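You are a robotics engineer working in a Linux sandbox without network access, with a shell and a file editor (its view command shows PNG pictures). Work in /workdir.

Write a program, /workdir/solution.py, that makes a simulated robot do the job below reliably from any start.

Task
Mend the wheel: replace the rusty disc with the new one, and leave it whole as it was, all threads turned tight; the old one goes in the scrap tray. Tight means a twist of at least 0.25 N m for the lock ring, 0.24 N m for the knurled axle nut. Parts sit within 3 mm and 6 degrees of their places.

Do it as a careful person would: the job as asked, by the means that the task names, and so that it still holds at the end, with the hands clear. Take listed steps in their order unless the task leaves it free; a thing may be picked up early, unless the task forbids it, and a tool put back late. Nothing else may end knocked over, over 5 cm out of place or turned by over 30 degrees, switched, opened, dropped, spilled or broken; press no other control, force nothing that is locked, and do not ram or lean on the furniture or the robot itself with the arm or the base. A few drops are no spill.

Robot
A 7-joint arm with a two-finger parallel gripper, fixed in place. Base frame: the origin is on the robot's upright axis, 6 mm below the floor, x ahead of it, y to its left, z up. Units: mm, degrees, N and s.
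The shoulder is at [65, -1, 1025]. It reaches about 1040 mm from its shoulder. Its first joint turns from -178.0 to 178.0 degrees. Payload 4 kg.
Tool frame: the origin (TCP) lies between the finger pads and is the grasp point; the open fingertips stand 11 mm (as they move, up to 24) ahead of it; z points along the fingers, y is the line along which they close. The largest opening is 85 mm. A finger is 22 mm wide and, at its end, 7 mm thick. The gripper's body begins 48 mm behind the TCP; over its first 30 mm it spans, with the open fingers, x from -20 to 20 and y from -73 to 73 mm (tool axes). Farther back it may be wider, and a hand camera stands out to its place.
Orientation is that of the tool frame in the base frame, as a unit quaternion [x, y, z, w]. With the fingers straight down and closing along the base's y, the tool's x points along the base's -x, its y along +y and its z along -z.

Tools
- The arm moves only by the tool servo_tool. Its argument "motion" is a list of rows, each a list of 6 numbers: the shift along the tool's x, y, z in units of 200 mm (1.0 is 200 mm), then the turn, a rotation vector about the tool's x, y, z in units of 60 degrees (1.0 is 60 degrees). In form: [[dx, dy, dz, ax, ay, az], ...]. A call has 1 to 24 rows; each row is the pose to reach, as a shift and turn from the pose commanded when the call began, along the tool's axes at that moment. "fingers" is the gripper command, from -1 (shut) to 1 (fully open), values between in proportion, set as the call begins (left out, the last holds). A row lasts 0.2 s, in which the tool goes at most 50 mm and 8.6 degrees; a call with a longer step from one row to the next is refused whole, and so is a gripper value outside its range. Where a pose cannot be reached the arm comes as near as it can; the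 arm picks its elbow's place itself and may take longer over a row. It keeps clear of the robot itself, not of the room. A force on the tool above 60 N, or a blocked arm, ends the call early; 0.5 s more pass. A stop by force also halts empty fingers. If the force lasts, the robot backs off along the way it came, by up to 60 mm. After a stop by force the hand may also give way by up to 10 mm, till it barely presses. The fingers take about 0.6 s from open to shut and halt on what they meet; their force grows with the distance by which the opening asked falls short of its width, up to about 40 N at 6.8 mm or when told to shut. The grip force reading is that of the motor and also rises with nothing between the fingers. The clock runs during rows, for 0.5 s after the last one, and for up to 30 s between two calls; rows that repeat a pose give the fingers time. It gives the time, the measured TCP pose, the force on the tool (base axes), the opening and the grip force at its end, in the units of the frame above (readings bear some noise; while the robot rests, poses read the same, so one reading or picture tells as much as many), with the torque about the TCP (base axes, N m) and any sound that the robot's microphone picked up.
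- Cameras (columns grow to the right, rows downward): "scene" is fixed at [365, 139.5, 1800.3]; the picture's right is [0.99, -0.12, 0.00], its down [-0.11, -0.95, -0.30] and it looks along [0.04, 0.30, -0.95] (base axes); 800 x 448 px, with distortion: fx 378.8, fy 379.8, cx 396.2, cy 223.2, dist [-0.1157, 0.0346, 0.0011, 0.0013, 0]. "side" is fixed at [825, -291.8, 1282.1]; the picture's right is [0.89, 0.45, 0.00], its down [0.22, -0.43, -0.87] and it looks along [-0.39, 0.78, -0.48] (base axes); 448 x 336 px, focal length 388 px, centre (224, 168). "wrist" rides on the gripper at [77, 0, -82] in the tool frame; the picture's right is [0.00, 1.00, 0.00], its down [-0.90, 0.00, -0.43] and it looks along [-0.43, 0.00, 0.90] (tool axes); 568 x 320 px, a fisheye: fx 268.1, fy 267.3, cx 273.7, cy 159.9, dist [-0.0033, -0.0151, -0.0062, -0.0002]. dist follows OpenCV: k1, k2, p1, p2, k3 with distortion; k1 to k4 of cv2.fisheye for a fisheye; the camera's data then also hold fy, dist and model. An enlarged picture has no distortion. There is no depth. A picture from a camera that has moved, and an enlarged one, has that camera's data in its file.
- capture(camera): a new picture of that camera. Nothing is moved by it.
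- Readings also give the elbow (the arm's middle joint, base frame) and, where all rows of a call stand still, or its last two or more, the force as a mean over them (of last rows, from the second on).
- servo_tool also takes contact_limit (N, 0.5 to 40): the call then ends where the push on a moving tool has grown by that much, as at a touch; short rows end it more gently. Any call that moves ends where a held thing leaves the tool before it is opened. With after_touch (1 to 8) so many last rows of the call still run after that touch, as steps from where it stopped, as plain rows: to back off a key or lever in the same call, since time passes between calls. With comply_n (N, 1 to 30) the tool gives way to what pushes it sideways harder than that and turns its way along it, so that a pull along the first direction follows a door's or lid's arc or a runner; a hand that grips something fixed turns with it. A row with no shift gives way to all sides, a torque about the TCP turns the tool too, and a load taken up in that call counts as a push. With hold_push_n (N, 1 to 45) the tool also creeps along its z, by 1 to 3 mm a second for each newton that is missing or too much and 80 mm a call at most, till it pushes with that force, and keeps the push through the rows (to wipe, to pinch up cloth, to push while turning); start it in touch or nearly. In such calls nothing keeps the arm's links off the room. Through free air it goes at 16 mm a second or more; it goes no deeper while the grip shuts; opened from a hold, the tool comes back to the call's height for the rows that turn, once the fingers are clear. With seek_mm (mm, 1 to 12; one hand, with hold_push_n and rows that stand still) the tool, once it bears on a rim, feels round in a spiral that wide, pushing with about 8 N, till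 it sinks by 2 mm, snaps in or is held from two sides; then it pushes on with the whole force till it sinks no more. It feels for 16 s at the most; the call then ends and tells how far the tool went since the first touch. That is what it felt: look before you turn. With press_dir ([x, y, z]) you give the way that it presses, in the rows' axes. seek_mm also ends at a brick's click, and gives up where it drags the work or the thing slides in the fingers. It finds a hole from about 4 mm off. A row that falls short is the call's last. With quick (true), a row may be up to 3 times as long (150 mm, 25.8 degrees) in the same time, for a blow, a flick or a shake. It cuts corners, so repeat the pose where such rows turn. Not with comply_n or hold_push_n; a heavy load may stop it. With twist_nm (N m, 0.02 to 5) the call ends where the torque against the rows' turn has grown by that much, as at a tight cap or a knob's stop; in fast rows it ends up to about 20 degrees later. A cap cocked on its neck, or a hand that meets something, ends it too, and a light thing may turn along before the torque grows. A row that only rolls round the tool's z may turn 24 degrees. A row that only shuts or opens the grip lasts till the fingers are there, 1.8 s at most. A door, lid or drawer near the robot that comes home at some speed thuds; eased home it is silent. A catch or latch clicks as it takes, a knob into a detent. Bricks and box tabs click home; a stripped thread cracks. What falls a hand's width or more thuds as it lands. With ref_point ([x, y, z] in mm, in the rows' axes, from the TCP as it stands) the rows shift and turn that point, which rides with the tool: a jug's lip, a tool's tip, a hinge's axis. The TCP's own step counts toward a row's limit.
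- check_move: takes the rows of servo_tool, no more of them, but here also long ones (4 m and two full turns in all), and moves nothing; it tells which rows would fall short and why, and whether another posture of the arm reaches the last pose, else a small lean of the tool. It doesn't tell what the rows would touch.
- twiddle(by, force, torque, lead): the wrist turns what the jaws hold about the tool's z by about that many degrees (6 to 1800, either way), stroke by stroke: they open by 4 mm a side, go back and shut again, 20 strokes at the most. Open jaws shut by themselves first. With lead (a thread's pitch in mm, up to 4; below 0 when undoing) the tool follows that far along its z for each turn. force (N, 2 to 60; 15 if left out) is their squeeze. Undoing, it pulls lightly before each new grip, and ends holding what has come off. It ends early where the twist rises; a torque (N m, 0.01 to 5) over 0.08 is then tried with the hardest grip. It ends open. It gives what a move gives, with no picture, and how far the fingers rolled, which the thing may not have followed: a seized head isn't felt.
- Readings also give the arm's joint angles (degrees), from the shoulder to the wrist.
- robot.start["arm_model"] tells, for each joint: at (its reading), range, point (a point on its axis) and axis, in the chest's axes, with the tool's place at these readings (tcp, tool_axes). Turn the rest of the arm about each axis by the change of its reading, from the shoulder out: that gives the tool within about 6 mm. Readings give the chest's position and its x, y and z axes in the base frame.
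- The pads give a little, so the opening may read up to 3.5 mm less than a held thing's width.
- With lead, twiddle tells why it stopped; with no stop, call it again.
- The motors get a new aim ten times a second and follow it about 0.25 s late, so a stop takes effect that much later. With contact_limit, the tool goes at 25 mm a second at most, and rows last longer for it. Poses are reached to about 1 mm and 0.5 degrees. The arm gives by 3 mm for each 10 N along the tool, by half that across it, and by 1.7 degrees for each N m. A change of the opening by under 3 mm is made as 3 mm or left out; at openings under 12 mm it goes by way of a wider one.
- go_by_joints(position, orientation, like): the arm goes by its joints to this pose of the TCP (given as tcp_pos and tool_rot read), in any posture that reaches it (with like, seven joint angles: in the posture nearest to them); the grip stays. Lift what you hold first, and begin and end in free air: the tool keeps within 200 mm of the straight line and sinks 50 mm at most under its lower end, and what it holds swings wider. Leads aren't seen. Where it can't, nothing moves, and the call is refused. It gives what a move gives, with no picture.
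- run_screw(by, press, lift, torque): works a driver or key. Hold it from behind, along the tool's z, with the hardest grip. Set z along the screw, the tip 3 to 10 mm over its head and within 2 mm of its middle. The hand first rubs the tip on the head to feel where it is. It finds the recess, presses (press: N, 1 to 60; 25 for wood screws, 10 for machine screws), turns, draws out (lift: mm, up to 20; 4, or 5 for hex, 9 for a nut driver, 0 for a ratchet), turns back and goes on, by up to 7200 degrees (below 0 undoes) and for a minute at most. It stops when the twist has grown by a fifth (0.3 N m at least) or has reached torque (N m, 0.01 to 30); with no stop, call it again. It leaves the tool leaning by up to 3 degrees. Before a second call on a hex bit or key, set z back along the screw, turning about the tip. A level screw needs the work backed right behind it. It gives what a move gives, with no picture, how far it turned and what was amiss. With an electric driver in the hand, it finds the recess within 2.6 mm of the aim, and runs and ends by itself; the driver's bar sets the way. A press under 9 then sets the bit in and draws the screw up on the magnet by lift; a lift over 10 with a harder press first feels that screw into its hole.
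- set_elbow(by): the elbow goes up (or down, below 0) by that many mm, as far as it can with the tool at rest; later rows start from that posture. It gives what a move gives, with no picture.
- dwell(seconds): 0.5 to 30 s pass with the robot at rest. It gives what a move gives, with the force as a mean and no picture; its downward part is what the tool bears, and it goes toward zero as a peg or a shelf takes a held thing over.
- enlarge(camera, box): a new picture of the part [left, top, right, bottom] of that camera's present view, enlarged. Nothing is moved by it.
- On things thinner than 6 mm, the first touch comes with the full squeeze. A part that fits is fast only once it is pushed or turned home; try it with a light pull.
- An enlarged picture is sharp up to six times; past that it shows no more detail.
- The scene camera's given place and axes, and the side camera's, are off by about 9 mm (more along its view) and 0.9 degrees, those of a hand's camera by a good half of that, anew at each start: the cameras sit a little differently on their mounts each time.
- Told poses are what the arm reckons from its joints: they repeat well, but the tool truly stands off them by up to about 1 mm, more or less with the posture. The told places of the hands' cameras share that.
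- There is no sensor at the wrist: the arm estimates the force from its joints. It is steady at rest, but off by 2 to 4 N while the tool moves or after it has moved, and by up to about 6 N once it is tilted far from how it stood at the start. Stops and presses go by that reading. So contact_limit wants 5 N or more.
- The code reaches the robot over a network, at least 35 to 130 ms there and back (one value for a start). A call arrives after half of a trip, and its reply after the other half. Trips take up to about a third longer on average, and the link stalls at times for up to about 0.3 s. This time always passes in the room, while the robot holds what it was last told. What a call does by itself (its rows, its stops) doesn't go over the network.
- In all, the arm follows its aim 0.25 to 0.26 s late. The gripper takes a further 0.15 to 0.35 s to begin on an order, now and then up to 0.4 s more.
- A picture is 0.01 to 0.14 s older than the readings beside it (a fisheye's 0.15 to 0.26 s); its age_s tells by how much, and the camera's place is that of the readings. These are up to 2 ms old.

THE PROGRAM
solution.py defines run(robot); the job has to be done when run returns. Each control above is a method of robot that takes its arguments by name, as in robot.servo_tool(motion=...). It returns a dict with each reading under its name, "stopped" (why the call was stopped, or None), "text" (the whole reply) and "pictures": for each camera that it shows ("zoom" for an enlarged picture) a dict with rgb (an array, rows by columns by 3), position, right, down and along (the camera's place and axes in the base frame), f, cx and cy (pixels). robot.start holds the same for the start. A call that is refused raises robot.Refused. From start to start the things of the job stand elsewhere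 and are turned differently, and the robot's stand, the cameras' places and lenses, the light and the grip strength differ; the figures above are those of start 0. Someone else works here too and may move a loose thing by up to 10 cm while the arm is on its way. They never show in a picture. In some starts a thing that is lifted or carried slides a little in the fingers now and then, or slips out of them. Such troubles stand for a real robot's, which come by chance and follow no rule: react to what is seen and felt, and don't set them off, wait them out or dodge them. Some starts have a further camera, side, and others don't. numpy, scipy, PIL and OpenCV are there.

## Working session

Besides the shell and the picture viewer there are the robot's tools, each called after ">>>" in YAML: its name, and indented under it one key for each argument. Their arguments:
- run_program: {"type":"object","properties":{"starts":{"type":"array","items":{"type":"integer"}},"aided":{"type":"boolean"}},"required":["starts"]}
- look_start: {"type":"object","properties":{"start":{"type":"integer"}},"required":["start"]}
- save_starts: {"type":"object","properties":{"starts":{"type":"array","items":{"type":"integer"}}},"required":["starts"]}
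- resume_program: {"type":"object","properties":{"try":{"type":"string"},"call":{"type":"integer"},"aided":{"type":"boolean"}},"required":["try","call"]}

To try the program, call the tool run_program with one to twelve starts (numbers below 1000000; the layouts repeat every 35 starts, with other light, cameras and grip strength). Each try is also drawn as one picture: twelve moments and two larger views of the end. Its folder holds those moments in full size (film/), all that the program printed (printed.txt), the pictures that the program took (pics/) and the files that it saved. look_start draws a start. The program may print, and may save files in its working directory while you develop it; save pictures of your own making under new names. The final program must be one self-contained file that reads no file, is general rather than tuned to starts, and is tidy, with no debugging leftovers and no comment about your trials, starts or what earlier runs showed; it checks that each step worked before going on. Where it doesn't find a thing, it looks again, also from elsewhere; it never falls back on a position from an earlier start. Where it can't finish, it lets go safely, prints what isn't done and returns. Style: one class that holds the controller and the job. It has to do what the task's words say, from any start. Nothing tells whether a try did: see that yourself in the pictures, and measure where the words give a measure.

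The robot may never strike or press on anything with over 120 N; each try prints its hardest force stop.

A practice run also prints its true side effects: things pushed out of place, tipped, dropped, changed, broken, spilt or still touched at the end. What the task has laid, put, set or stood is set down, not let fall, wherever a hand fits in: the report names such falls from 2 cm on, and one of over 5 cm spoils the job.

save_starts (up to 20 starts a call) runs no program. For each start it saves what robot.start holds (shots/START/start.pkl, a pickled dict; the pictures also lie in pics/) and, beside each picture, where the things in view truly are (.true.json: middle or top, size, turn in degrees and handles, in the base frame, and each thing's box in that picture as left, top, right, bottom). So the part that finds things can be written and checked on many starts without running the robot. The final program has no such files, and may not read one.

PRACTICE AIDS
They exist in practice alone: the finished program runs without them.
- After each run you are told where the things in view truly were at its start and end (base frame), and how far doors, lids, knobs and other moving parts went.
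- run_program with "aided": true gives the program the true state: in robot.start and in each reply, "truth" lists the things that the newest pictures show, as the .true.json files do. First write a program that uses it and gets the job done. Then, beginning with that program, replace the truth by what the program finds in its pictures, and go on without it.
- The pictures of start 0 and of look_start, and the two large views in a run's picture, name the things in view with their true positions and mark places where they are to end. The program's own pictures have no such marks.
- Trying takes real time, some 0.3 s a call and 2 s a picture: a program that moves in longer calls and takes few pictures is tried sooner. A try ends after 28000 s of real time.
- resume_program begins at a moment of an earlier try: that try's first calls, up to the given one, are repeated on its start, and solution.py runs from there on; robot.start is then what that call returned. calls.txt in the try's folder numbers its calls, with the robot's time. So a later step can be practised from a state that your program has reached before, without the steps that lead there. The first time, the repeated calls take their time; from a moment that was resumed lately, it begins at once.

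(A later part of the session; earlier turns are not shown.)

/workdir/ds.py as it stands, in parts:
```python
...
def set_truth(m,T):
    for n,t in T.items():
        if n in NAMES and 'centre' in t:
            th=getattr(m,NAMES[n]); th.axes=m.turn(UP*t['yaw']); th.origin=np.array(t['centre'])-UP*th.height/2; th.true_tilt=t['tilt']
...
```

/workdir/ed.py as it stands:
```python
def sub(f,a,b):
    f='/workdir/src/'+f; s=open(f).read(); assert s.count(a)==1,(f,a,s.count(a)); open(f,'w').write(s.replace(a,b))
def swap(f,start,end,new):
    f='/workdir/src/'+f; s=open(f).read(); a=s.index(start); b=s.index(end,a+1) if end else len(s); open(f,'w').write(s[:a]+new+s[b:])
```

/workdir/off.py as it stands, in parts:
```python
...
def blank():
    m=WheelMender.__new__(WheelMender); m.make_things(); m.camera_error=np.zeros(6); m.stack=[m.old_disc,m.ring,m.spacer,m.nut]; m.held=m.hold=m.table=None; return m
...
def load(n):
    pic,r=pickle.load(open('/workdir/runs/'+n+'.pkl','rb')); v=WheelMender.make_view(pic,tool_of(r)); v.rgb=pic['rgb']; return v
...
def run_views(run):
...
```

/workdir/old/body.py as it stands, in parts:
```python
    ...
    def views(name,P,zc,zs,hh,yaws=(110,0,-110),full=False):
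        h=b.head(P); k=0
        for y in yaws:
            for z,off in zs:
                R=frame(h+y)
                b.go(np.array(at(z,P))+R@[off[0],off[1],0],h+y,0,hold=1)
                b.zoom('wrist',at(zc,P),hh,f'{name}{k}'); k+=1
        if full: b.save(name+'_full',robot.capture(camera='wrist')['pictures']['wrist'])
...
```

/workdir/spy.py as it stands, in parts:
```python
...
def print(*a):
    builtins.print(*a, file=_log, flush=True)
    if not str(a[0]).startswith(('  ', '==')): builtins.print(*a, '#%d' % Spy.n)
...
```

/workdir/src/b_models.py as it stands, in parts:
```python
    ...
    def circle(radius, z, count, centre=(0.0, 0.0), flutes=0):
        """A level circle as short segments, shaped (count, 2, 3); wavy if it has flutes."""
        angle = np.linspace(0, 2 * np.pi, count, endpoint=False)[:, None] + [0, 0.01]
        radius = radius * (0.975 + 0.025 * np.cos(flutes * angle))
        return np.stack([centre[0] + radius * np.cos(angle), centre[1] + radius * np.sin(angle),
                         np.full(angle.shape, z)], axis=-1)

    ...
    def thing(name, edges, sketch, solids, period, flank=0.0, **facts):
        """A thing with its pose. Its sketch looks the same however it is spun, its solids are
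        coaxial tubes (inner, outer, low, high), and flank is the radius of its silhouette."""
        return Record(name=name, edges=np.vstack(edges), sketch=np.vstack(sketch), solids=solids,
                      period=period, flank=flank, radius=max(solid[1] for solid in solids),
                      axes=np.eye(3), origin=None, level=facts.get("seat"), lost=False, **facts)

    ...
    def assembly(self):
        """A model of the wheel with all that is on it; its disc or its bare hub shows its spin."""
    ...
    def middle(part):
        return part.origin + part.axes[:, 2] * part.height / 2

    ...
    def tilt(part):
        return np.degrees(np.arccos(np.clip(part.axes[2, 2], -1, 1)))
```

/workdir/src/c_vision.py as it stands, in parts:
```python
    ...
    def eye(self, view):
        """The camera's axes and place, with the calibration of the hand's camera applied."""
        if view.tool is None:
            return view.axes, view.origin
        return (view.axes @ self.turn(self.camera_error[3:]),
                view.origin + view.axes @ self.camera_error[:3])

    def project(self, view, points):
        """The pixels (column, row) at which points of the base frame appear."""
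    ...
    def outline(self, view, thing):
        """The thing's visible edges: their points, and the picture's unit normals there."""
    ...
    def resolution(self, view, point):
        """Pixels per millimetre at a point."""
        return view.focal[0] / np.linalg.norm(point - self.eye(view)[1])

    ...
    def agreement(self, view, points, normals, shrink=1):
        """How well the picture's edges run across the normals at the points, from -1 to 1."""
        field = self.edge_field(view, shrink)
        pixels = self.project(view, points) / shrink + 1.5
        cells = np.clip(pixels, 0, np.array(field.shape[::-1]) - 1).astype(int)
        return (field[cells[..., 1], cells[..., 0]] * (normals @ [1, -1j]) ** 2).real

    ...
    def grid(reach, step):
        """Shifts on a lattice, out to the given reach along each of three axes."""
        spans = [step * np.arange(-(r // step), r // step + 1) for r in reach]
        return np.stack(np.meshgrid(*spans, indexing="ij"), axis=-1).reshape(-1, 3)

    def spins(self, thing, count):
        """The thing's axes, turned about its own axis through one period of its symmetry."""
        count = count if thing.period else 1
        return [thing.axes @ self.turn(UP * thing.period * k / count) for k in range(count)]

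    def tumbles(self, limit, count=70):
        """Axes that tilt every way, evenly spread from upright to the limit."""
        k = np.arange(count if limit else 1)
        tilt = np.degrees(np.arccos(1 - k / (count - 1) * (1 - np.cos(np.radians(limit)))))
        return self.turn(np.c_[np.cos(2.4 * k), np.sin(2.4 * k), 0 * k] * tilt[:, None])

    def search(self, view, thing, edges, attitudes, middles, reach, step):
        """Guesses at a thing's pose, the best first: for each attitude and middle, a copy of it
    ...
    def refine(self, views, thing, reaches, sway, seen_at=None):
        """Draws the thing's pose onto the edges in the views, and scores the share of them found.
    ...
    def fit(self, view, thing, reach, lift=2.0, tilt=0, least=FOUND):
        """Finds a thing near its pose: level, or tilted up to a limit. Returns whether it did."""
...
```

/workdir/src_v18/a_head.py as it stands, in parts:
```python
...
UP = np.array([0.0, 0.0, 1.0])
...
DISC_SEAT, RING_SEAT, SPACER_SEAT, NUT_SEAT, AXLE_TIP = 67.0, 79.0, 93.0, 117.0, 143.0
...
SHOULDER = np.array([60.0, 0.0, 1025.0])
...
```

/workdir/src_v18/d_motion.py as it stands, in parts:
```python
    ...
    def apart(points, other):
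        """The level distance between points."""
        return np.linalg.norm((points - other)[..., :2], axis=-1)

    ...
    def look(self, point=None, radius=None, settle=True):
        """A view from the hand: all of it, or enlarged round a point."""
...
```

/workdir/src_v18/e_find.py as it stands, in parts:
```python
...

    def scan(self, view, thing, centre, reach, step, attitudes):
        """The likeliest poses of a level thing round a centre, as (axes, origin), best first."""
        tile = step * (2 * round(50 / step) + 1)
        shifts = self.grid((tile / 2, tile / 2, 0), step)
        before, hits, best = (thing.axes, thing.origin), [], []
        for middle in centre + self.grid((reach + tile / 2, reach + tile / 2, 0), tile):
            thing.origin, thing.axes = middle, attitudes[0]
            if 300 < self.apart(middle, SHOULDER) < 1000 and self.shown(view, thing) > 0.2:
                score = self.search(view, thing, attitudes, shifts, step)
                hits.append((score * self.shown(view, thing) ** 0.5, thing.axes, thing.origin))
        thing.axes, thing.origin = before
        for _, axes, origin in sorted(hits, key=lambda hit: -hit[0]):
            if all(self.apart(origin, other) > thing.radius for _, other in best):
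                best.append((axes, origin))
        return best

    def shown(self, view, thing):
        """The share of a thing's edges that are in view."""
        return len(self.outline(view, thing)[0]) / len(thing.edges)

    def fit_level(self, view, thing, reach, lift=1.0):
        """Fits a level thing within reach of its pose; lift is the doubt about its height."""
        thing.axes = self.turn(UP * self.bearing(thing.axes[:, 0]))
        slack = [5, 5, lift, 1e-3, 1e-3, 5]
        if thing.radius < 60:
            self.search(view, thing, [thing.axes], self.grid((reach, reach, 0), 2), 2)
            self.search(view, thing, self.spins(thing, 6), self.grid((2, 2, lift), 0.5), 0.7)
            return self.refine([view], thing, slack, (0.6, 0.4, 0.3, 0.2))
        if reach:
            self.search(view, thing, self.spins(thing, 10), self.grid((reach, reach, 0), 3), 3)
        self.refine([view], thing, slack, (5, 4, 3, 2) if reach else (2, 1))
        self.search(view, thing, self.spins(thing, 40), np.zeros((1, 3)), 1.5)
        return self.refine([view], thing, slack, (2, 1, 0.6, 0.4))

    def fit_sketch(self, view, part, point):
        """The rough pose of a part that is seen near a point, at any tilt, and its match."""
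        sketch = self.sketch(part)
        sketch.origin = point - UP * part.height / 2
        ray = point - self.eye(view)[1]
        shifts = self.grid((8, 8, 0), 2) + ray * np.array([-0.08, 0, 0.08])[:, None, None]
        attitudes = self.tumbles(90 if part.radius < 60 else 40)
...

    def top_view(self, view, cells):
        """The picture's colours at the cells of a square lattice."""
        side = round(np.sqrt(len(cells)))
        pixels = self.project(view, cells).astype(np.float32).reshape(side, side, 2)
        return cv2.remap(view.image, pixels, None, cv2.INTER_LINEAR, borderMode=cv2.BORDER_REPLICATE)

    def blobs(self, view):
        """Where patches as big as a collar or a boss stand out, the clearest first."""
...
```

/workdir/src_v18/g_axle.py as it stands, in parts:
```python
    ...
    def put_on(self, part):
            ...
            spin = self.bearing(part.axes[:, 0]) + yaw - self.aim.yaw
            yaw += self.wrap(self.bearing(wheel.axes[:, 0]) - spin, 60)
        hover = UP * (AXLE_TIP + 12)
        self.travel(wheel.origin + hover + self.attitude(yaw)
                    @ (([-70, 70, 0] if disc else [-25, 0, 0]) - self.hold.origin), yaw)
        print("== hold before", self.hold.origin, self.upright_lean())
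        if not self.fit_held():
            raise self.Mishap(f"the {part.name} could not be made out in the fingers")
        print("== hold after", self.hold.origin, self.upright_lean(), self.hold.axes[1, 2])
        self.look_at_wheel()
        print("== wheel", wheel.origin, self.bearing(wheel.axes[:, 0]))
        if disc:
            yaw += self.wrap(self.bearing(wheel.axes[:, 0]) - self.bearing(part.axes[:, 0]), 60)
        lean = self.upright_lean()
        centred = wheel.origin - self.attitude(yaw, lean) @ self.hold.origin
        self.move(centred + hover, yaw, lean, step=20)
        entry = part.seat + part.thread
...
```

View /workdir/pics/b.png

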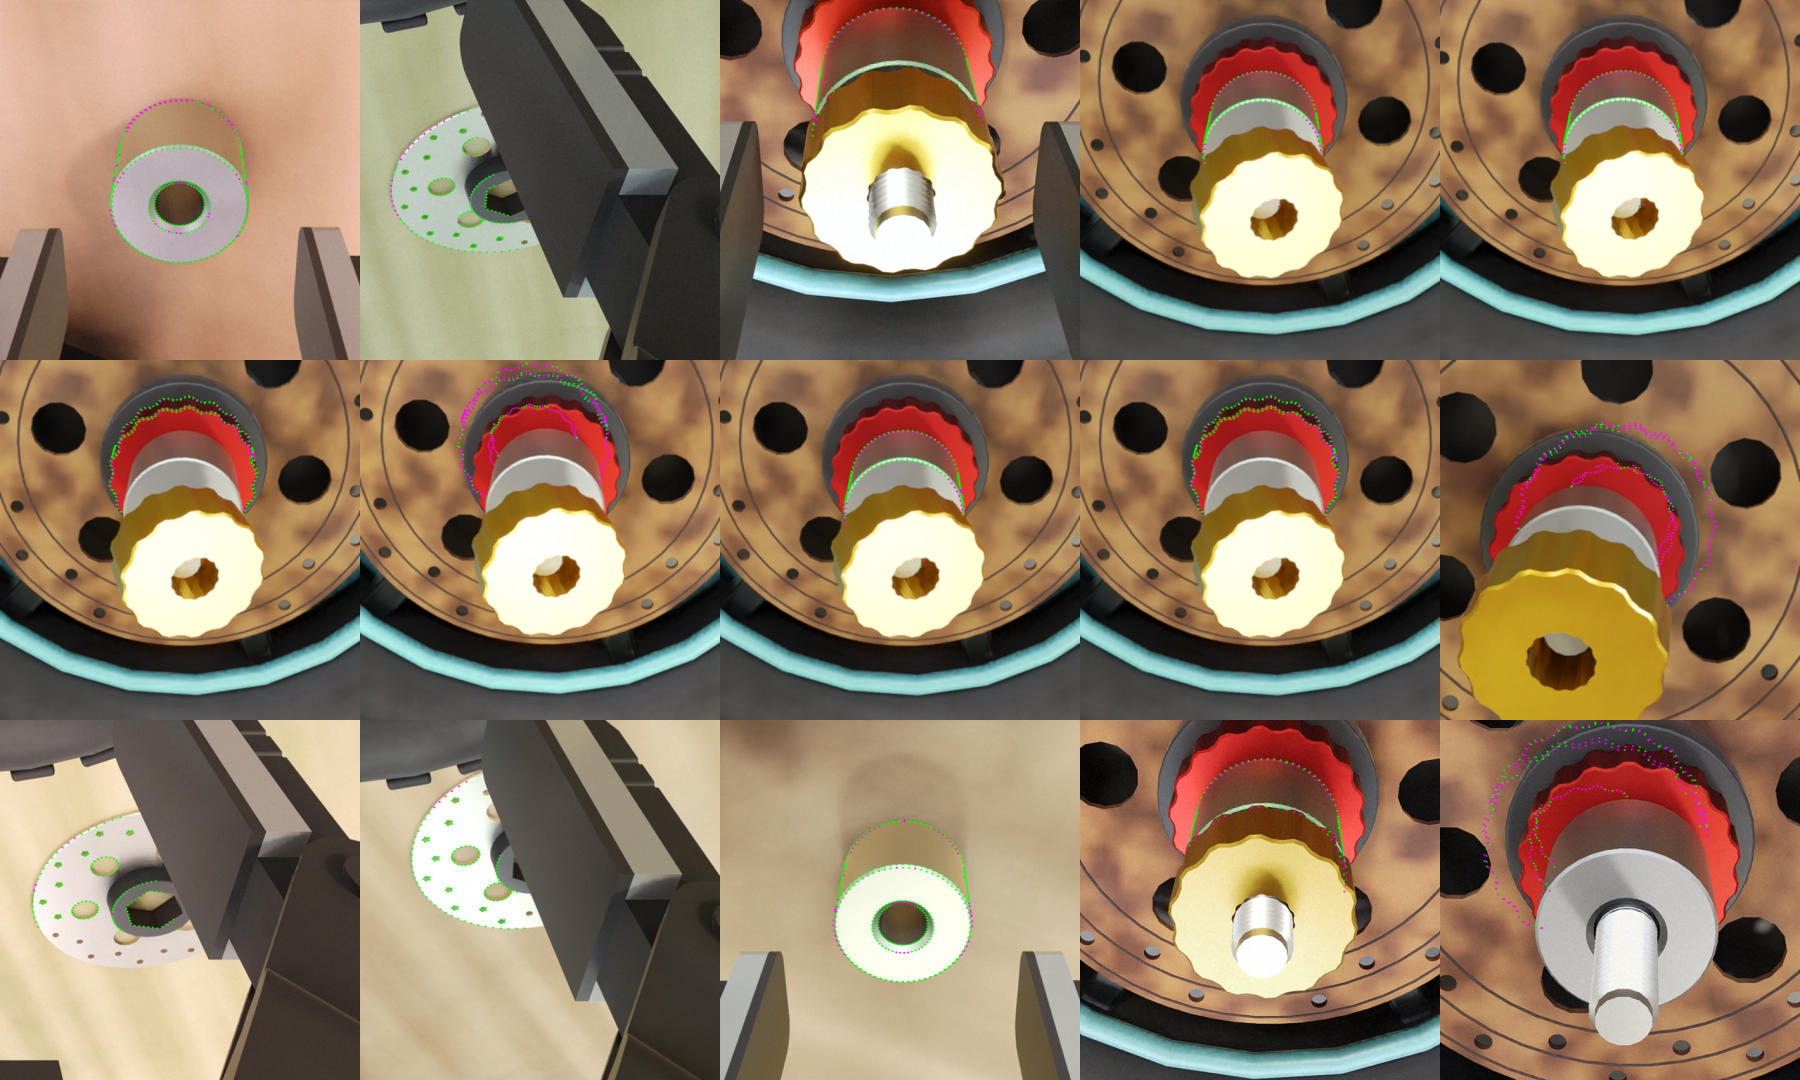

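```bash
cd /workdir && cp pics/a.png pics/b.png; cat > t15.py <<'E'
from ds import *
import off
off.print=lambda *a:None
rng=np.random.default_rng(0)
D=[s for s in pickle.load(open(sys.argv[1],'rb')) if not s[7] or (s[0],s[1]) in [('018_start13',48),('018_start12',64),('018_start11',103)]]
G={};R={};ims=[]
for run,k,ce,T,n,ax,o,_ in D:
    if run not in G: G[run]=run_views(run)
    v=G[run](k); m=blank(); m.camera_error=ce; set_truth(m,T); th=getattr(m,n); o=th.origin.copy()
    ray=o-v.origin; ray/=np.linalg.norm(ray); res=[]
    for i in range(5):
        th.axes=np.eye(3); th.origin=o+rng.uniform(-1,1,3)*[8,8,0]+ray*rng.uniform(-1,1)*14
        ok=m.fit(v,th,10,14,90 if th.radius<60 else 50)
        res.append('%.2f/%.1f/%.0f'%(th.score,np.linalg.norm(m.middle(th)-o-UP*th.height/2),m.tilt(th)) if ok else '-')
    print(run,k,n,th.true_tilt,res)
E
export OMP_NUM_THREADS=1 OPENBLAS_NUM_THREADS=1; time python3 t15.py ds18.pkl
```

```text
018_start0 62 old_disc 33 ['0.80/1.1/33', '0.80/1.1/33', '0.80/1.1/33', '0.80/1.1/33', '0.80/1.1/33']
018_start0 63 old_disc 33 ['0.89/0.8/33', '0.89/0.8/33', '0.89/0.8/33', '0.89/0.8/33', '0.89/0.8/33']
018_start0 67 old_disc 33 ['0.87/0.7/33', '0.87/0.7/33', '0.87/0.7/33', '0.87/0.7/33', '0.87/0.7/33']
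018_start0 70 old_disc 33 ['0.81/1.4/33', '0.81/1.4/33', '0.81/1.4/33', '0.81/1.4/33', '0.81/1.4/33']
018_start0 77 old_disc 33 ['0.76/1.5/33', '0.76/1.5/33', '0.76/1.5/33', '0.76/1.5/33', '0.76/1.5/33']
018_start0 78 old_disc 33 ['0.91/0.6/33', '0.91/0.6/33', '0.91/0.6/33', '0.91/0.6/33', '0.91/0.6/33']
018_start0 79 old_disc 33 ['0.91/0.8/33', '0.91/0.8/33', '0.91/0.8/33', '0.91/0.8/33', '0.91/0.8/33']
018_start0 83 old_disc 33 ['0.89/0.9/33', '0.89/0.9/33', '0.89/0.9/33', '0.89/0.9/33', '0.89/0.9/33']
018_start0 93 old_disc 33 ['0.77/1.7/33', '0.77/1.7/33', '0.77/1.7/33', '0.77/1.7/33', '0.77/1.7/33']
018_start0 94 old_disc 33 ['0.90/0.7/33', '0.90/0.7/33', '0.90/0.7/33', '0.90/0.7/33', '0.90/0.7/33']
018_start0 95 old_disc 33 ['0.90/0.8/33', '0.90/0.8/33', '0.90/0.8/33', '0.90/0.8/33', '0.90/0.8/33']
018_start0 99 old_disc 33 ['0.89/0.9/33', '0.89/0.9/33', '0.89/0.9/33', '0.89/0.9/33', '0.89/0.9/33']
018_start0 109 old_disc 33 ['0.77/1.5/33', '0.76/1.5/33', '0.76/1.5/33', '0.76/1.5/33', '0.77/1.6/33']
018_start0 110 old_disc 33 ['0.90/1.0/33', '0.90/1.0/33', '0.90/1.0/33', '0.90/1.0/33', '0.90/1.0/33']
018_start0 111 old_disc 33 ['0.88/0.5/33', '0.88/0.5/33', '0.88/0.5/33', '0.88/0.5/33', '0.88/0.5/33']
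018_start0 115 old_disc 33 ['0.89/0.9/33', '0.89/0.9/33', '0.89/0.9/33', '0.89/0.9/33', '0.89/0.9/33']
018_start0 119 old_disc 33 ['0.81/1.4/33', '0.81/1.4/33', '0.81/1.4/33', '0.81/1.4/33', '0.81/1.4/33']
018_start0 125 old_disc 33 ['0.75/1.5/33', '0.75/1.5/33', '0.75/1.5/33', '0.75/1.5/33', '0.75/1.5/33']
018_start0 126 old_disc 33 ['0.91/1.0/33', '0.91/1.0/33', '0.91/1.0/33', '0.91/1.0/33', '0.91/1.0/33']
018_start0 127 old_disc 33 ['0.89/0.8/33', '0.89/0.8/33', '0.89/0.8/33', '0.89/0.8/33', '0.89/0.8/33']
018_start0 131 old_disc 33 ['0.89/1.0/33', '0.89/1.0/33', '0.89/1.0/33', '0.89/1.0/33', '0.89/1.0/33']
018_start0 141 old_disc 33 ['0.76/1.6/33', '0.76/1.7/33', '0.76/1.6/33', '0.76/1.7/33', '0.76/1.6/33']
018_start0 142 old_disc 33 ['0.89/1.1/33', '0.90/1.1/33', '0.89/1.1/33', '0.90/1.1/33', '0.89/1.1/33']
018_start0 143 old_disc 33 ['0.90/0.8/33', '0.90/0.8/33', '0.90/0.8/33', '0.90/0.8/33', '0.90/0.8/33']
018_start0 147 old_disc 33 ['0.89/1.2/33', '0.89/1.2/33', '0.89/1.2/33', '0.89/1.2/33', '0.89/1.2/33']
018_start0 157 old_disc 33 ['0.76/1.8/33', '0.76/1.8/33', '0.76/1.8/33', '0.76/1.8/33', '0.76/1.8/33']
018_start0 158 old_disc 33 ['0.88/1.1/33', '0.88/1.1/33', '0.88/1.1/33', '0.88/1.1/33', '0.88/1.1/33']
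018_start0 159 old_disc 33 ['0.89/0.8/33', '0.89/0.8/33', '0.89/0.8/33', '0.89/0.8/33', '0.89/0.8/33']
018_start3 87 ring 5 ['0.89/0.7/5', '0.89/0.7/5', '0.89/0.7/5', '0.89/0.7/5', '0.89/0.7/5']
018_start10 37 nut 16 ['0.86/1.7/16', '0.86/1.7/16', '0.86/1.7/16', '0.86/1.7/16', '0.86/1.7/16']
018_start10 39 nut 16 ['0.81/1.7/17', '0.81/1.7/17', '0.80/1.7/17', '0.81/1.7/17', '0.81/1.7/17']
018_start10 41 nut 16 ['0.86/1.6/16', '0.86/1.6/16', '0.86/1.6/16', '0.86/1.6/16', '0.86/1.6/16']
018_start10 43 nut 16 ['0.80/1.9/17', '0.80/1.9/17', '0.80/1.9/17', '0.80/1.9/17', '0.80/1.9/17']
018_start10 45 nut 16 ['0.87/1.9/16', '0.87/1.9/16', '0.87/1.9/16', '0.87/1.9/16', '0.87/1.9/16']
018_start10 47 nut 16 ['0.80/1.7/17', '0.80/1.7/17', '0.81/1.7/17', '0.80/1.7/17', '0.82/1.8/17']
018_start10 49 nut 16 ['0.86/1.5/16', '0.86/1.5/16', '0.86/1.4/16', '0.86/1.4/16', '0.86/1.5/16']
018_start10 51 nut 16 ['0.84/1.9/17', '0.84/1.9/17', '0.84/1.9/17', '0.84/1.9/17', '0.84/1.9/17']
018_start10 53 nut 16 ['0.87/1.7/16', '0.86/1.7/16', '0.86/1.7/16', '0.87/1.7/16', '0.87/1.7/16']
018_start10 69 nut 16 ['0.86/1.9/16', '0.86/1.9/16', '0.86/1.9/16', '0.86/1.9/16', '0.86/1.9/16']
018_start10 71 nut 16 ['0.81/1.6/17', '0.82/1.6/17', '0.81/1.6/17', '0.81/1.6/17', '0.82/1.6/17']
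018_start11 103 new_disc 0 ['0.88/1.0/0', '0.88/1.0/0', '0.88/1.0/0', '0.88/1.0/0', '0.88/1.0/0']
018_start12 64 old_disc 0 ['0.80/1.3/1', '0.82/1.3/0', '0.80/1.3/1', '0.82/1.3/0', '0.82/1.3/0']
018_start13 48 old_disc 0 ['0.92/0.6/0', '0.92/0.6/0', '0.92/0.6/0', '0.92/0.6/0', '0.72/1.3/2']
018_start13 62 ring 5 ['0.90/1.8/5', '0.90/1.8/5', '0.90/1.8/5', '0.90/1.8/5', '0.90/1.8/5']
real	1m23.579s
user	1m23.323s
sys	0m0.188s
```

```bash
cd /workdir && cat > e2.py <<'E'
from ed import *
swap('e_find.py','    def scan(','    def top_view(','''    def scan(self, view, thing, centre, reach, step, attitudes):
        """Rough guesses at a thing anywhere round a centre, the best first."""
        tile, best = step * (2 * round(50 / step) + 1), []
        tiles = centre + self.grid((reach + tile / 2, reach + tile / 2, 0), tile)
        tiles = tiles[np.abs(self.apart(tiles, SHOULDER) - 650) < 350] + UP * thing.height / 2
        for guess in self.search(view, thing, thing.sketch, attitudes, tiles, tile / 2, step):
            if all(self.apart(guess.origin, other.origin) > thing.radius for other in best):
                best.append(guess)
        return best

    def place_stack(self):
        for part in self.stack:
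            part.origin = self.wheel.origin + UP * part.level

    def fit_wheel(self, view, near, lift=2.0):
        """Fits the wheel's pose near a place; returns whether it is there."""
        wheel, whole = self.wheel, self.assembly()
        whole.origin = near
        if not self.fit(view, whole, 27, lift):
            return False
        wheel.axes, wheel.origin = whole.axes, np.r_[whole.origin[:2], near[2]]
        if not self.table:
            wheel.origin = whole.origin
        self.place_stack()
        return True

    def spot_wheel(self, view, height):
        """Looks for the wheel all over a view of a table at about that height."""
        guesses = self.scan(view, self.wheel, np.r_[SHOULDER[:2], height], 900, 5, [np.eye(3)])
        return any(self.fit_wheel(self.look(guess.origin + UP * DISC_SEAT, 120, settle=False),
                                  guess.origin, 15) for guess in guesses[:2])

    def spot_tray(self, view):
        """Looks for the tray round its last place; three of its sides have to show."""
        tray = self.tray
        centre = np.r_[tray.origin[:2], self.wheel.origin[2]]
        for guess in self.scan(view, tray, centre, 200, 4, self.spins(tray, 12))[:2]:
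            self.refine([view], guess, (6, 5, 4, 3, 2, 1, 0.5), 1e-3)
            print("== tray", round(guess.score, 2), round(self.shown(view, guess), 2), guess.origin)
            if guess.score * self.shown(view, guess) > 0.65 and abs(guess.origin[2] - centre[2]) < 9:
                tray.axes, tray.origin = guess.axes, np.r_[guess.origin[:2], centre[2]]
                return True
        return False

''')
E
python3 e2.py; cat > t16.py <<'E'
from ds import *
import off
off.print=lambda *a:None
def wides(runs):
  for run in runs:
    g=run_views(run); ce=pickle.load(open(f'runs/{run}/state.pkl','rb'))[0]
    L=pickle.load(open(f'/workdir/runs/{run}/views.pkl','rb')); T={}; seen=set()
    for k,(cam,p,r,tr) in enumerate(L):
        T.update({t['name']:t for t in tr or [] if 'centre' in t})
        if cam!='wrist' or 'rear scooter wheel' not in T or abs(r['tcp_pos'][2]-T['rear scooter wheel']['foot_top_z'][0]-210)>15: continue
        key=tuple((np.array(p['position'])/10).round())+tuple(tuple(t['centre']) for t in T.values())
        if key in seen: continue
        seen.add(key); m=blank(); m.camera_error=ce; set_truth(m,T)
        m.stack=[p for p in (m.old_disc,m.new_disc,m.ring,m.spacer,m.nut) if p.origin is not None and m.apart(p.origin,m.wheel.origin)<3 and p.true_tilt<3]
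        yield run,k,m,g(k)
if __name__=='__main__':
  for run,k,m,v in wides(sys.argv[1:]):
    for th in (m.old_disc,m.new_disc,m.ring,m.spacer,m.nut):
        if th.origin is None or th in m.stack: continue
        sh=m.shown(v,th)
        if sh<(0.6 if th.radius>60 else 0.4): continue
        th.lost=True; mid=m.middle(th); B=m.blobs(v); d=np.linalg.norm(m.project(v,B)-m.project(v,mid),axis=1)/m.resolution(v,mid)
        near=np.flatnonzero(d<(22 if th.radius>60 else 14)); s=''
        if th.radius>60:
            t=time.time(); gs=m.scan(v,th,np.r_[v.origin[:2],m.wheel.origin[2]],400,4,[np.eye(3)]); s=[(round(float(q.score),2),round(float(m.apart(q.origin,mid)))) for q in gs[:3]],round(time.time()-t,1)
        th.lost=False
        print(run,k,th.name,th.true_tilt,'shown %.2f'%sh,'ang %.2f'%(np.linalg.norm(m.project(v,mid)-v.centre)/268),'blob',near[:2],d[near[:2]].round(),s)
E
export OMP_NUM_THREADS=1 OPENBLAS_NUM_THREADS=1; time python3 t16.py 018_start0 018_start3 018_start8 018_start11 018_start13 | sort -k3,4 -s
```

```text
018_start0 76 axle nut 0 shown 0.76 ang 0.63 blob [46] [1.] 
018_start8 56 axle nut 0 shown 0.74 ang 0.51 blob [62] [3.] 
018_start11 78 axle nut 0 shown 0.77 ang 0.22 blob [54] [10.] 
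018_start11 82 axle nut 0 shown 0.78 ang 0.48 blob [1] [2.] 
018_start11 86 axle nut 0 shown 0.72 ang 0.61 blob [0] [2.] 
018_start11 90 axle nut 0 shown 0.76 ang 0.60 blob [14] [1.] 
018_start0 76 lock ring 0 shown 0.78 ang 0.54 blob [1] [7.] 
018_start3 79 lock ring 0 shown 0.78 ang 0.73 blob [0] [8.] 
018_start8 62 lock ring 0 shown 0.78 ang 0.32 blob [0 3] [ 7. 11.] 
018_start11 75 lock ring 0 shown 0.78 ang 0.36 blob [2 4] [7. 9.] 
018_start11 90 lock ring 0 shown 0.56 ang 0.50 blob [1] [7.] 
018_start11 94 lock ring 0 shown 0.78 ang 0.53 blob [0] [8.] 
018_start13 54 lock ring 0 shown 0.78 ang 0.36 blob [0 6] [8. 9.] 
018_start0 7 new disc 0 shown 0.85 ang 0.95 blob [0 6] [ 9. 15.] ([(0.69, 1), (0.28, 541), (0.24, 263)], 0.2)
018_start0 18 new disc 0 shown 0.96 ang 0.93 blob [0 3] [ 9. 15.] ([(0.74, 3), (0.26, 296), (0.25, 386)], 0.2)
018_start0 76 new disc 0 shown 0.88 ang 0.93 blob [0 2] [11. 16.] ([(0.7, 1), (0.37, 233), (0.28, 547)], 0.2)
018_start3 7 new disc 0 shown 0.97 ang 0.93 blob [0 5] [11. 13.] ([(0.76, 1), (0.29, 546), (0.22, 312)], 0.2)
018_start3 9 new disc 0 shown 0.97 ang 0.52 blob [0 6] [10. 10.] ([(0.7, 2), (0.57, 547), (0.31, 390)], 0.2)
018_start3 18 new disc 0 shown 0.97 ang 0.91 blob [0 2] [ 9. 12.] ([(0.8, 2), (0.28, 458), (0.27, 365)], 0.2)
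018_start3 38 new disc 0 shown 0.91 ang 0.55 blob [0 5] [10. 10.] ([(0.69, 2), (0.58, 581), (0.32, 402)], 0.2)
018_start8 7 new disc 0 shown 0.98 ang 0.77 blob [0 1] [ 8. 12.] ([(0.79, 3), (0.26, 236), (0.21, 302)], 0.2)
018_start8 18 new disc 0 shown 0.92 ang 0.81 blob [0 1] [ 8. 12.] ([(0.73, 3), (0.32, 743), (0.29, 323)], 0.2)
018_start8 56 new disc 0 shown 0.98 ang 0.79 blob [0 4] [ 9. 15.] ([(0.77, 3), (0.29, 559), (0.26, 149)], 0.2)
018_start11 7 new disc 0 shown 0.98 ang 0.87 blob [0 7] [11. 16.] ([(0.75, 2), (0.26, 621), (0.26, 754)], 0.2)
018_start11 9 new disc 0 shown 0.67 ang 0.51 blob [0 4] [10. 13.] ([(0.72, 2), (0.46, 474), (0.38, 580)], 0.2)
018_start11 18 new disc 0 shown 0.97 ang 0.88 blob [0 3] [ 9. 13.] ([(0.77, 1), (0.27, 657), (0.26, 803)], 0.2)
018_start11 30 new disc 0 shown 0.98 ang 0.88 blob [0 7] [11. 14.] ([(0.74, 3), (0.27, 754), (0.24, 361)], 0.2)
018_start11 38 new disc 0 shown 0.76 ang 0.53 blob [0 4] [10. 12.] ([(0.72, 2), (0.42, 586), (0.39, 457)], 0.2)
018_start11 40 new disc 0 shown 0.60 ang 0.97 blob [1 8] [ 7. 10.] ([(0.26, 518), (0.25, 407), (0.24, 217)], 0.2)
018_start11 78 new disc 0 shown 1.00 ang 0.23 blob [2] [14.] ([(0.82, 3), (0.32, 139), (0.26, 317)], 0.2)
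018_start11 82 new disc 0 shown 1.00 ang 0.17 blob [0] [12.] ([(0.79, 3), (0.36, 140), (0.3, 349)], 0.2)
018_start11 86 new disc 0 shown 1.00 ang 0.17 blob [3 6] [16. 17.] ([(0.82, 2), (0.26, 392), (0.22, 292)], 0.2)
018_start11 90 new disc 0 shown 0.98 ang 0.88 blob [0 2] [12. 15.] ([(0.74, 1), (0.38, 670), (0.28, 749)], 0.2)
018_start11 98 new disc 0 shown 0.80 ang 0.53 blob [0 1] [10. 13.] ([(0.72, 2), (0.39, 586), (0.35, 457)], 0.2)
018_start13 7 new disc 0 shown 0.97 ang 0.86 blob [0 3] [ 9. 11.] ([(0.81, 3), (0.25, 442), (0.25, 669)], 0.2)
018_start13 18 new disc 0 shown 0.93 ang 0.87 blob [0 5] [9. 9.] ([(0.8, 4), (0.26, 354), (0.25, 490)], 0.2)
018_start0 55 rusty disc 33 shown 0.71 ang 0.17 blob [9] [10.] ([(0.28, 540), (0.26, 259), (0.25, 40)], 0.2)
018_start0 59 rusty disc 33 shown 0.70 ang 0.20 blob [6] [8.] ([(0.31, 12), (0.26, 360), (0.25, 191)], 0.2)
018_start0 64 rusty disc 33 shown 0.71 ang 0.13 blob [7] [10.] ([(0.28, 11), (0.27, 476), (0.26, 539)], 0.2)
018_start0 68 rusty disc 33 shown 0.70 ang 0.14 blob [5] [7.] ([(0.33, 132), (0.31, 379), (0.28, 176)], 0.2)
018_start0 72 rusty disc 33 shown 0.71 ang 0.14 blob [3] [2.] ([(0.39, 7), (0.24, 228), (0.23, 343)], 0.2)
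018_start0 128 rusty disc 33 shown 0.71 ang 0.13 blob [6] [8.] ([(0.28, 4), (0.28, 538), (0.26, 475)], 0.2)
018_start3 79 rusty disc 0 shown 1.00 ang 0.19 blob [44 52] [ 3. 21.] ([(0.46, 1), (0.36, 186), (0.25, 479)], 0.2)
018_start8 62 rusty disc 0 shown 1.00 ang 0.26 blob [22 51] [ 3. 21.] ([(0.5, 1), (0.31, 186), (0.27, 445)], 0.2)
018_start11 75 rusty disc 0 shown 1.00 ang 0.19 blob [40 43] [ 4. 19.] ([(0.5, 2), (0.35, 183), (0.28, 266)], 0.2)
018_start11 90 rusty disc 0 shown 0.97 ang 0.85 blob [ 3 11] [ 9. 16.] ([(0.59, 675), (0.43, 4), (0.29, 93)], 0.2)
018_start13 54 rusty disc 0 shown 1.00 ang 0.19 blob [38] [19.] ([(0.44, 3), (0.35, 189), (0.21, 78)], 0.2)
018_start0 55 spacer 0 shown 0.63 ang 0.10 blob [] [] 
018_start0 59 spacer 0 shown 0.76 ang 0.42 blob [] [] 
018_start0 64 spacer 0 shown 0.62 ang 0.12 blob [] [] 
018_start0 68 spacer 0 shown 0.76 ang 0.41 blob [] [] 
018_start0 72 spacer 0 shown 0.75 ang 0.45 blob [] [] 
018_start0 128 spacer 0 shown 0.62 ang 0.12 blob [109] [7.] 
018_start8 56 spacer 0 shown 0.74 ang 0.65 blob [73] [10.] 
018_start11 75 spacer 0 shown 0.74 ang 0.62 blob [] [] 
018_start11 90 spacer 0 shown 0.74 ang 0.75 blob [52] [14.] 
018_start11 94 spacer 0 shown 0.65 ang 0.36 blob [101] [8.] 
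018_start11 98 spacer 0 shown 0.41 ang 0.81 blob [] [] 
real	0m8.401s
user	0m8.022s
sys	0m0.427s
```

```bash
cd /workdir && cat > t17.py <<'E'
from t16 import *
step=float(sys.argv[1]); N=int(sys.argv[2])
for run,k,m,v in wides(sys.argv[3:]):
    for th in (m.old_disc,m.ring,m.spacer,m.nut):
        if th.origin is None or th in m.stack: continue
        sh=m.shown(v,th)
        if sh<(0.6 if th.radius>60 else 0.4): continue
        th.lost=True; mid=m.middle(th)
        t=time.time(); A=m.tumbles(90 if th.radius<60 else 45,N)
        gs=m.scan(v,th,np.r_[v.tool.origin[:2],m.wheel.origin[2]+(15 if th.radius>60 else 0)],250,step*(2 if th.radius>60 else 1),A)
        d=[np.linalg.norm(m.project(v,m.middle(q))-m.project(v,mid))/m.resolution(v,mid) for q in gs]
        near=[i for i in range(len(gs)) if d[i]<10]
        th.lost=False
        print(run,k,th.name,th.true_tilt,'shown %.2f'%sh,'dist %.0f'%m.apart(mid,v.tool.origin),'rank',near[:1],[round(float(gs[i].score),2) for i in near[:1]],[round(float(q.score),2) for q in gs[:5]],round(time.time()-t,1))
E
export OMP_NUM_THREADS=1 OPENBLAS_NUM_THREADS=1; time python3 t17.py 2.5 24 018_start0 018_start3 018_start8 018_start11 018_start13 | sort -k3,4 -s
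```

```text
018_start0 76 axle nut 0 shown 0.76 dist 215 rank [0] [0.77] [0.77, 0.6, 0.57, 0.56, 0.55] 4.3
018_start8 56 axle nut 0 shown 0.74 dist 215 rank [0] [0.67] [0.67, 0.57, 0.56, 0.49, 0.48] 4.4
018_start11 78 axle nut 0 shown 0.77 dist 133 rank [0] [0.72] [0.72, 0.51, 0.43, 0.42, 0.41] 5.4
018_start11 82 axle nut 0 shown 0.78 dist 133 rank [0] [0.77] [0.77, 0.48, 0.45, 0.44, 0.42] 5.0
018_start11 86 axle nut 0 shown 0.72 dist 133 rank [0] [0.86] [0.86, 0.51, 0.44, 0.43, 0.43] 6.0
018_start11 90 axle nut 0 shown 0.76 dist 214 rank [0] [0.81] [0.81, 0.64, 0.61, 0.57, 0.57] 4.4
018_start0 76 lock ring 0 shown 0.78 dist 218 rank [0] [0.63] [0.63, 0.56, 0.53, 0.51, 0.46] 4.2
018_start3 79 lock ring 0 shown 0.78 dist 193 rank [0] [0.83] [0.83, 0.43, 0.43, 0.41, 0.41] 5.2
018_start8 62 lock ring 0 shown 0.78 dist 176 rank [0] [0.86] [0.86, 0.55, 0.52, 0.51, 0.45] 5.1
018_start11 75 lock ring 0 shown 0.78 dist 191 rank [0] [0.86] [0.86, 0.5, 0.45, 0.44, 0.44] 5.2
018_start11 90 lock ring 0 shown 0.56 dist 216 rank [0] [0.85] [0.85, 0.61, 0.59, 0.54, 0.53] 4.2
018_start11 94 lock ring 0 shown 0.78 dist 216 rank [0] [0.63] [0.63, 0.6, 0.53, 0.52, 0.5] 4.7
018_start13 54 lock ring 0 shown 0.78 dist 193 rank [0] [0.74] [0.74, 0.5, 0.44, 0.44, 0.44] 5.7
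018_start0 55 rusty disc 33 shown 0.71 dist 19 rank [3] [0.43] [0.64, 0.56, 0.54, 0.43, 0.35] 2.0
018_start0 59 rusty disc 33 shown 0.70 dist 19 rank [3] [0.43] [0.68, 0.57, 0.44, 0.43, 0.36] 1.8
018_start0 64 rusty disc 33 shown 0.71 dist 2 rank [3] [0.44] [0.72, 0.57, 0.54, 0.44, 0.4] 1.6
018_start0 68 rusty disc 33 shown 0.70 dist 2 rank [3] [0.4] [0.65, 0.53, 0.43, 0.4, 0.36] 1.7
018_start0 72 rusty disc 33 shown 0.71 dist 2 rank [1] [0.46] [0.74, 0.46, 0.38, 0.35, 0.34] 1.6
018_start0 128 rusty disc 33 shown 0.71 dist 2 rank [4] [0.39] [0.72, 0.57, 0.53, 0.39, 0.39] 1.6
018_start3 79 rusty disc 0 shown 1.00 dist 1 rank [1] [0.55] [0.72, 0.55, 0.55, 0.5, 0.46] 1.6
018_start8 62 rusty disc 0 shown 1.00 dist 17 rank [0] [0.59] [0.59, 0.41, 0.4, 0.38, 0.36] 1.7
018_start11 75 rusty disc 0 shown 1.00 dist 1 rank [1] [0.58] [0.61, 0.58, 0.52, 0.5, 0.44] 1.7
018_start11 90 rusty disc 0 shown 0.97 dist 354 rank [2] [0.53] [0.71, 0.57, 0.53, 0.49, 0.36] 1.5
018_start13 54 rusty disc 0 shown 1.00 dist 0 rank [0] [0.49] [0.49, 0.47, 0.47, 0.45, 0.39] 1.8
018_start0 55 spacer 0 shown 0.63 dist 91 rank [0] [0.68] [0.68, 0.67, 0.64, 0.6, 0.51] 4.8
018_start0 59 spacer 0 shown 0.76 dist 91 rank [0] [0.73] [0.73, 0.53, 0.53, 0.49, 0.48] 5.4
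018_start0 64 spacer 0 shown 0.62 dist 96 rank [0] [0.74] [0.74, 0.74, 0.63, 0.54, 0.47] 4.2
018_start0 68 spacer 0 shown 0.76 dist 96 rank [0] [0.77] [0.77, 0.52, 0.52, 0.51, 0.51] 5.1
018_start0 72 spacer 0 shown 0.75 dist 97 rank [0] [0.88] [0.88, 0.68, 0.54, 0.47, 0.47] 5.0
018_start0 128 spacer 0 shown 0.62 dist 95 rank [0] [0.7] [0.7, 0.7, 0.6, 0.52, 0.47] 4.0
018_start8 56 spacer 0 shown 0.74 dist 215 rank [1] [0.7] [0.71, 0.7, 0.51, 0.5, 0.48] 4.5
018_start11 75 spacer 0 shown 0.74 dist 190 rank [1] [0.74] [0.77, 0.74, 0.64, 0.61, 0.59] 5.3
018_start11 90 spacer 0 shown 0.74 dist 216 rank [2] [0.67] [0.74, 0.72, 0.67, 0.63, 0.62] 4.7
018_start11 94 spacer 0 shown 0.65 dist 215 rank [0] [0.66] [0.66, 0.63, 0.54, 0.51, 0.49] 4.8
018_start11 98 spacer 0 shown 0.41 dist 216 rank [] [] [0.57, 0.55, 0.54, 0.5, 0.48] 3.9
real	2m14.939s
user	1m54.981s
sys	0m19.931s
```

```bash
cd /workdir && cat > t18.py <<'E'
from ds import *
D=[s for s in pickle.load(open('ds18.pkl','rb')) if s[7] and 'disc' in s[4]]
G={};R={}
for run,k,ce,T,n,ax,o,_ in D:
    if run not in G: G[run]=run_views(run)
    v=G[run](k); m=blank(); m.camera_error=ce; set_truth(m,T); th=getattr(m,n); th.axes,th.origin=ax,o
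    th.edges=np.vstack([m.circle(r+d,2,30) for r in (51,59.8,67.5) for d in (-.6,.6)])
    P,N=m.outline(v,th); px=m.project(v,P).astype(int); c=np.median(v.image[px[:,1],px[:,0]],axis=0)
    R.setdefault((n,run),[]).append((m.agreement(v,P,N).mean(),c[0]/c[2]))
for n,a in sorted(R.items()): print(n,np.percentile(a,[0,50,100],axis=0).T.ravel())
E
python3 t18.py
```

```text
('new_disc', '018_start11') [0.02 0.04 0.05 1.04 1.05 1.05]
('new_disc', '018_start12') [0.02 0.02 0.03 1.   1.03 1.04]
('new_disc', '018_start13') [-0.02  0.02  0.04  0.99  1.01  1.02]
('new_disc', '018_start3') [-0.03  0.01  0.05  0.97  0.99  1.  ]
('new_disc', '018_start8') [-0.02  0.01  0.08  0.98  0.99  1.  ]
('old_disc', '018_start0') [0.61 0.86 0.88 1.32 1.34 1.41]
('old_disc', '018_start10') [0.63 0.85 0.88 1.34 1.35 1.41]
('old_disc', '018_start11') [0.74 0.89 0.93 1.32 1.34 1.4 ]
('old_disc', '018_start12') [0.74 0.88 0.91 1.35 1.38 1.44]
('old_disc', '018_start13') [0.86 0.91 0.93 1.27 1.3  1.33]
('old_disc', '018_start3') [0.79 0.89 0.92 1.3  1.31 1.35]
('old_disc', '018_start8') [0.72 0.89 0.92 1.27 1.28 1.33]
```

```bash
cd /workdir && for d in runs/01[5678]_*; do echo "$d: $(grep -h 'hold after' $d/log.txt | sed 's/== hold after//; s/\] .*/]/; s/  */ /g' | tr '\n' ' ') | $(grep -h '== gap' $d/log.txt | awk '{print $NF}' | head -6 | tr '\n' ' ') | $(grep -h 'slipped' $d/printed.txt | sed 's/.*the \(.*\) slipped.*/\1/' | tr '\n' ',')"; done; grep -h "hold before" runs/018_start3/log.txt
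```

```text
runs/015_start18:  |  | 
runs/015_start26:  |  | 
runs/015_start27:  |  | 
runs/015_start30:  |  | 
runs/015_start34:  |  | 
runs/015_start6:  |  | 
runs/016_start0:  |  | rusty disc,
runs/016_start18:  |  | 
runs/016_start27:  |  | 
runs/016_start6:  |  | 
runs/017_start1:  [-0.11 0. 25.1 ]  [ 0.53 -0.02 25.04]  [ 0.98 0.06 25.2 ]  [ 0.46 -0.04 25.5 ]  | 0.7790368752829409 0.5992666169463519 0.7832955663251369 -0.755272836473182 -0.5891952647434664  | 
runs/017_start10:  | 0.12445909673806455 0.3900525031028792 -2.4482564512539966 -2.1645363344636053  | new disc,
runs/017_start11:  | 4.968719621556261 0.43721393263660957 0.009302997793383838 -2.4766847474742235  | 
runs/017_start12:  | 0.6673658732352123 -0.5660594608392557 0.24162414176498714 20.98701653999001 18.25475168614753 18.029243529624978  | 
runs/017_start13:  | 1.171027816364358 -0.8939110420519683  | lock ring,
runs/017_start2:  [-0.13 -0.04 26.23]  [-0.75 -0.04 26.37]  [ 0.54 -0.01 24.3 ]  [ 0.36 -0. 25.35]  [ 0.05 0.02 25.98]  | 0.41136348429540703 0.3738805107859662 0.7284922845626625 -8.815643360401623  | 
runs/017_start3:  [ 0.92 0.02 23.97]  [ 0.85 -0.02 24.09]  [ 0.49 0.08 23.89]  [ 0.11 -0.09 24.12]  | 0.5575785985093944 0.60646234357921 0.25790316413497294 -4.3087771413549945  | 
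runs/017_start4:  | 0.7022696287722283 0.3384247639287423 0.6594526413668973  | rusty disc,
runs/017_start5:  [ 0.35 -0.09 24.21]  [ 0.5 -0.02 25.44]  [ 0.89 -0.06 25.74]  [-0.01 0. 24.93]  | 0.6355612208207049 0.147805158464962 0.2757764947200485 -2.6095124652279083  | 
runs/017_start7:  [-0.73 -0.08 25.04]  [-0.74 -0.08 24.52]  [-0.73 -0.1 24.78]  [-0.1 -0.09 23.96]  [ 0.01 -0.08 25.48]  [ 0.25 0.03 25.6 ]  | -0.006537429301147313 -0.026489161796689586 0.43065984683778424 -1.9558834497908038  | 
runs/017_start8:  | 0.6666423603311387  | spacer,
runs/017_start9:  [ 0. -0.01 24.69]  [-0.32 -0.06 24.56]  [-0.16 -0.03 26.09]  [-0.15 0.06 25.83]  | 0.631261647233714 0.11937768539053195 0.33490992077850024 16.523464578528888 -4.262699497843755 -0.7724364374068955  | 
runs/018_start0:  | 3.5 -1.0 0.1  | rusty disc,
runs/018_start10:  |  | axle nut,
runs/018_start11:  | 5.4 4.2 0.8 -0.2  | new disc,
runs/018_start12:  | 0.5 0.2 0.5 -0.0 11.7 11.1  | 
runs/018_start13:  [ 0.82 -0.41 24.88]  [ 2.28 -0.11 24.38]  [ 0.53 -0.28 25.19]  [ 0.52 -0.35 25.61]  | 0.8 0.1 0.9 -0.4  | 
runs/018_start3:  [ 0.65 -0.06 25.56]  [-2.22 0.03 26.16]  [-0.19 -0.06 26.31]  [-0.21 -0.15 26.24]  | 0.2 0.2 0.6 -0.3  | 
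runs/018_start4:  |  | 
runs/018_start8:  [ 0.45 -0.19 24.07]  [-0.62 0.23 24.47]  [ 0.47 0.39 25.41]  [ 0.49 0.11 26.05]  | 0.6 0.2 0.5 -0.5  | rusty disc,
== hold before [-0.37  0.29 25.79] 0.10059943045775997
== hold before [-1.94  0.13 26.14] 4.861450084081539
== hold before [-0.28  0.22 26.42] 0.1559122104885278
== hold before [-0.35 -0.33 26.53] 0.02109155331302738grep: runs/015_start18/log.txt: No such file or directory
grep: runs/015_start18/log.txt: No such file or directory
grep: runs/015_start26/log.txt: No such file or directory
grep: runs/015_start26/log.txt: No such file or directory
grep: runs/015_start27/log.txt: No such file or directory
grep: runs/015_start27/log.txt: No such file or directory
grep: runs/015_start30/log.txt: No such file or directory
grep: runs/015_start30/log.txt: No such file or directory
grep: runs/015_start34/log.txt: No such file or directory
grep: runs/015_start34/log.txt: No such file or directory
grep: runs/015_start6/log.txt: No such file or directory
grep: runs/015_start6/log.txt: No such file or directory
grep: runs/016_start0/log.txt: No such file or directory
grep: runs/016_start0/log.txt: No such file or directory
grep: runs/016_start18/log.txt: No such file or directory
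grep: runs/016_start18/log.txt: No such file or directory
grep: runs/016_start27/log.txt: No such file or directory
grep: runs/016_start27/log.txt: No such file or directory
grep: runs/016_start6/log.txt: No such file or directory
grep: runs/016_start6/log.txt: No such file or directory
```

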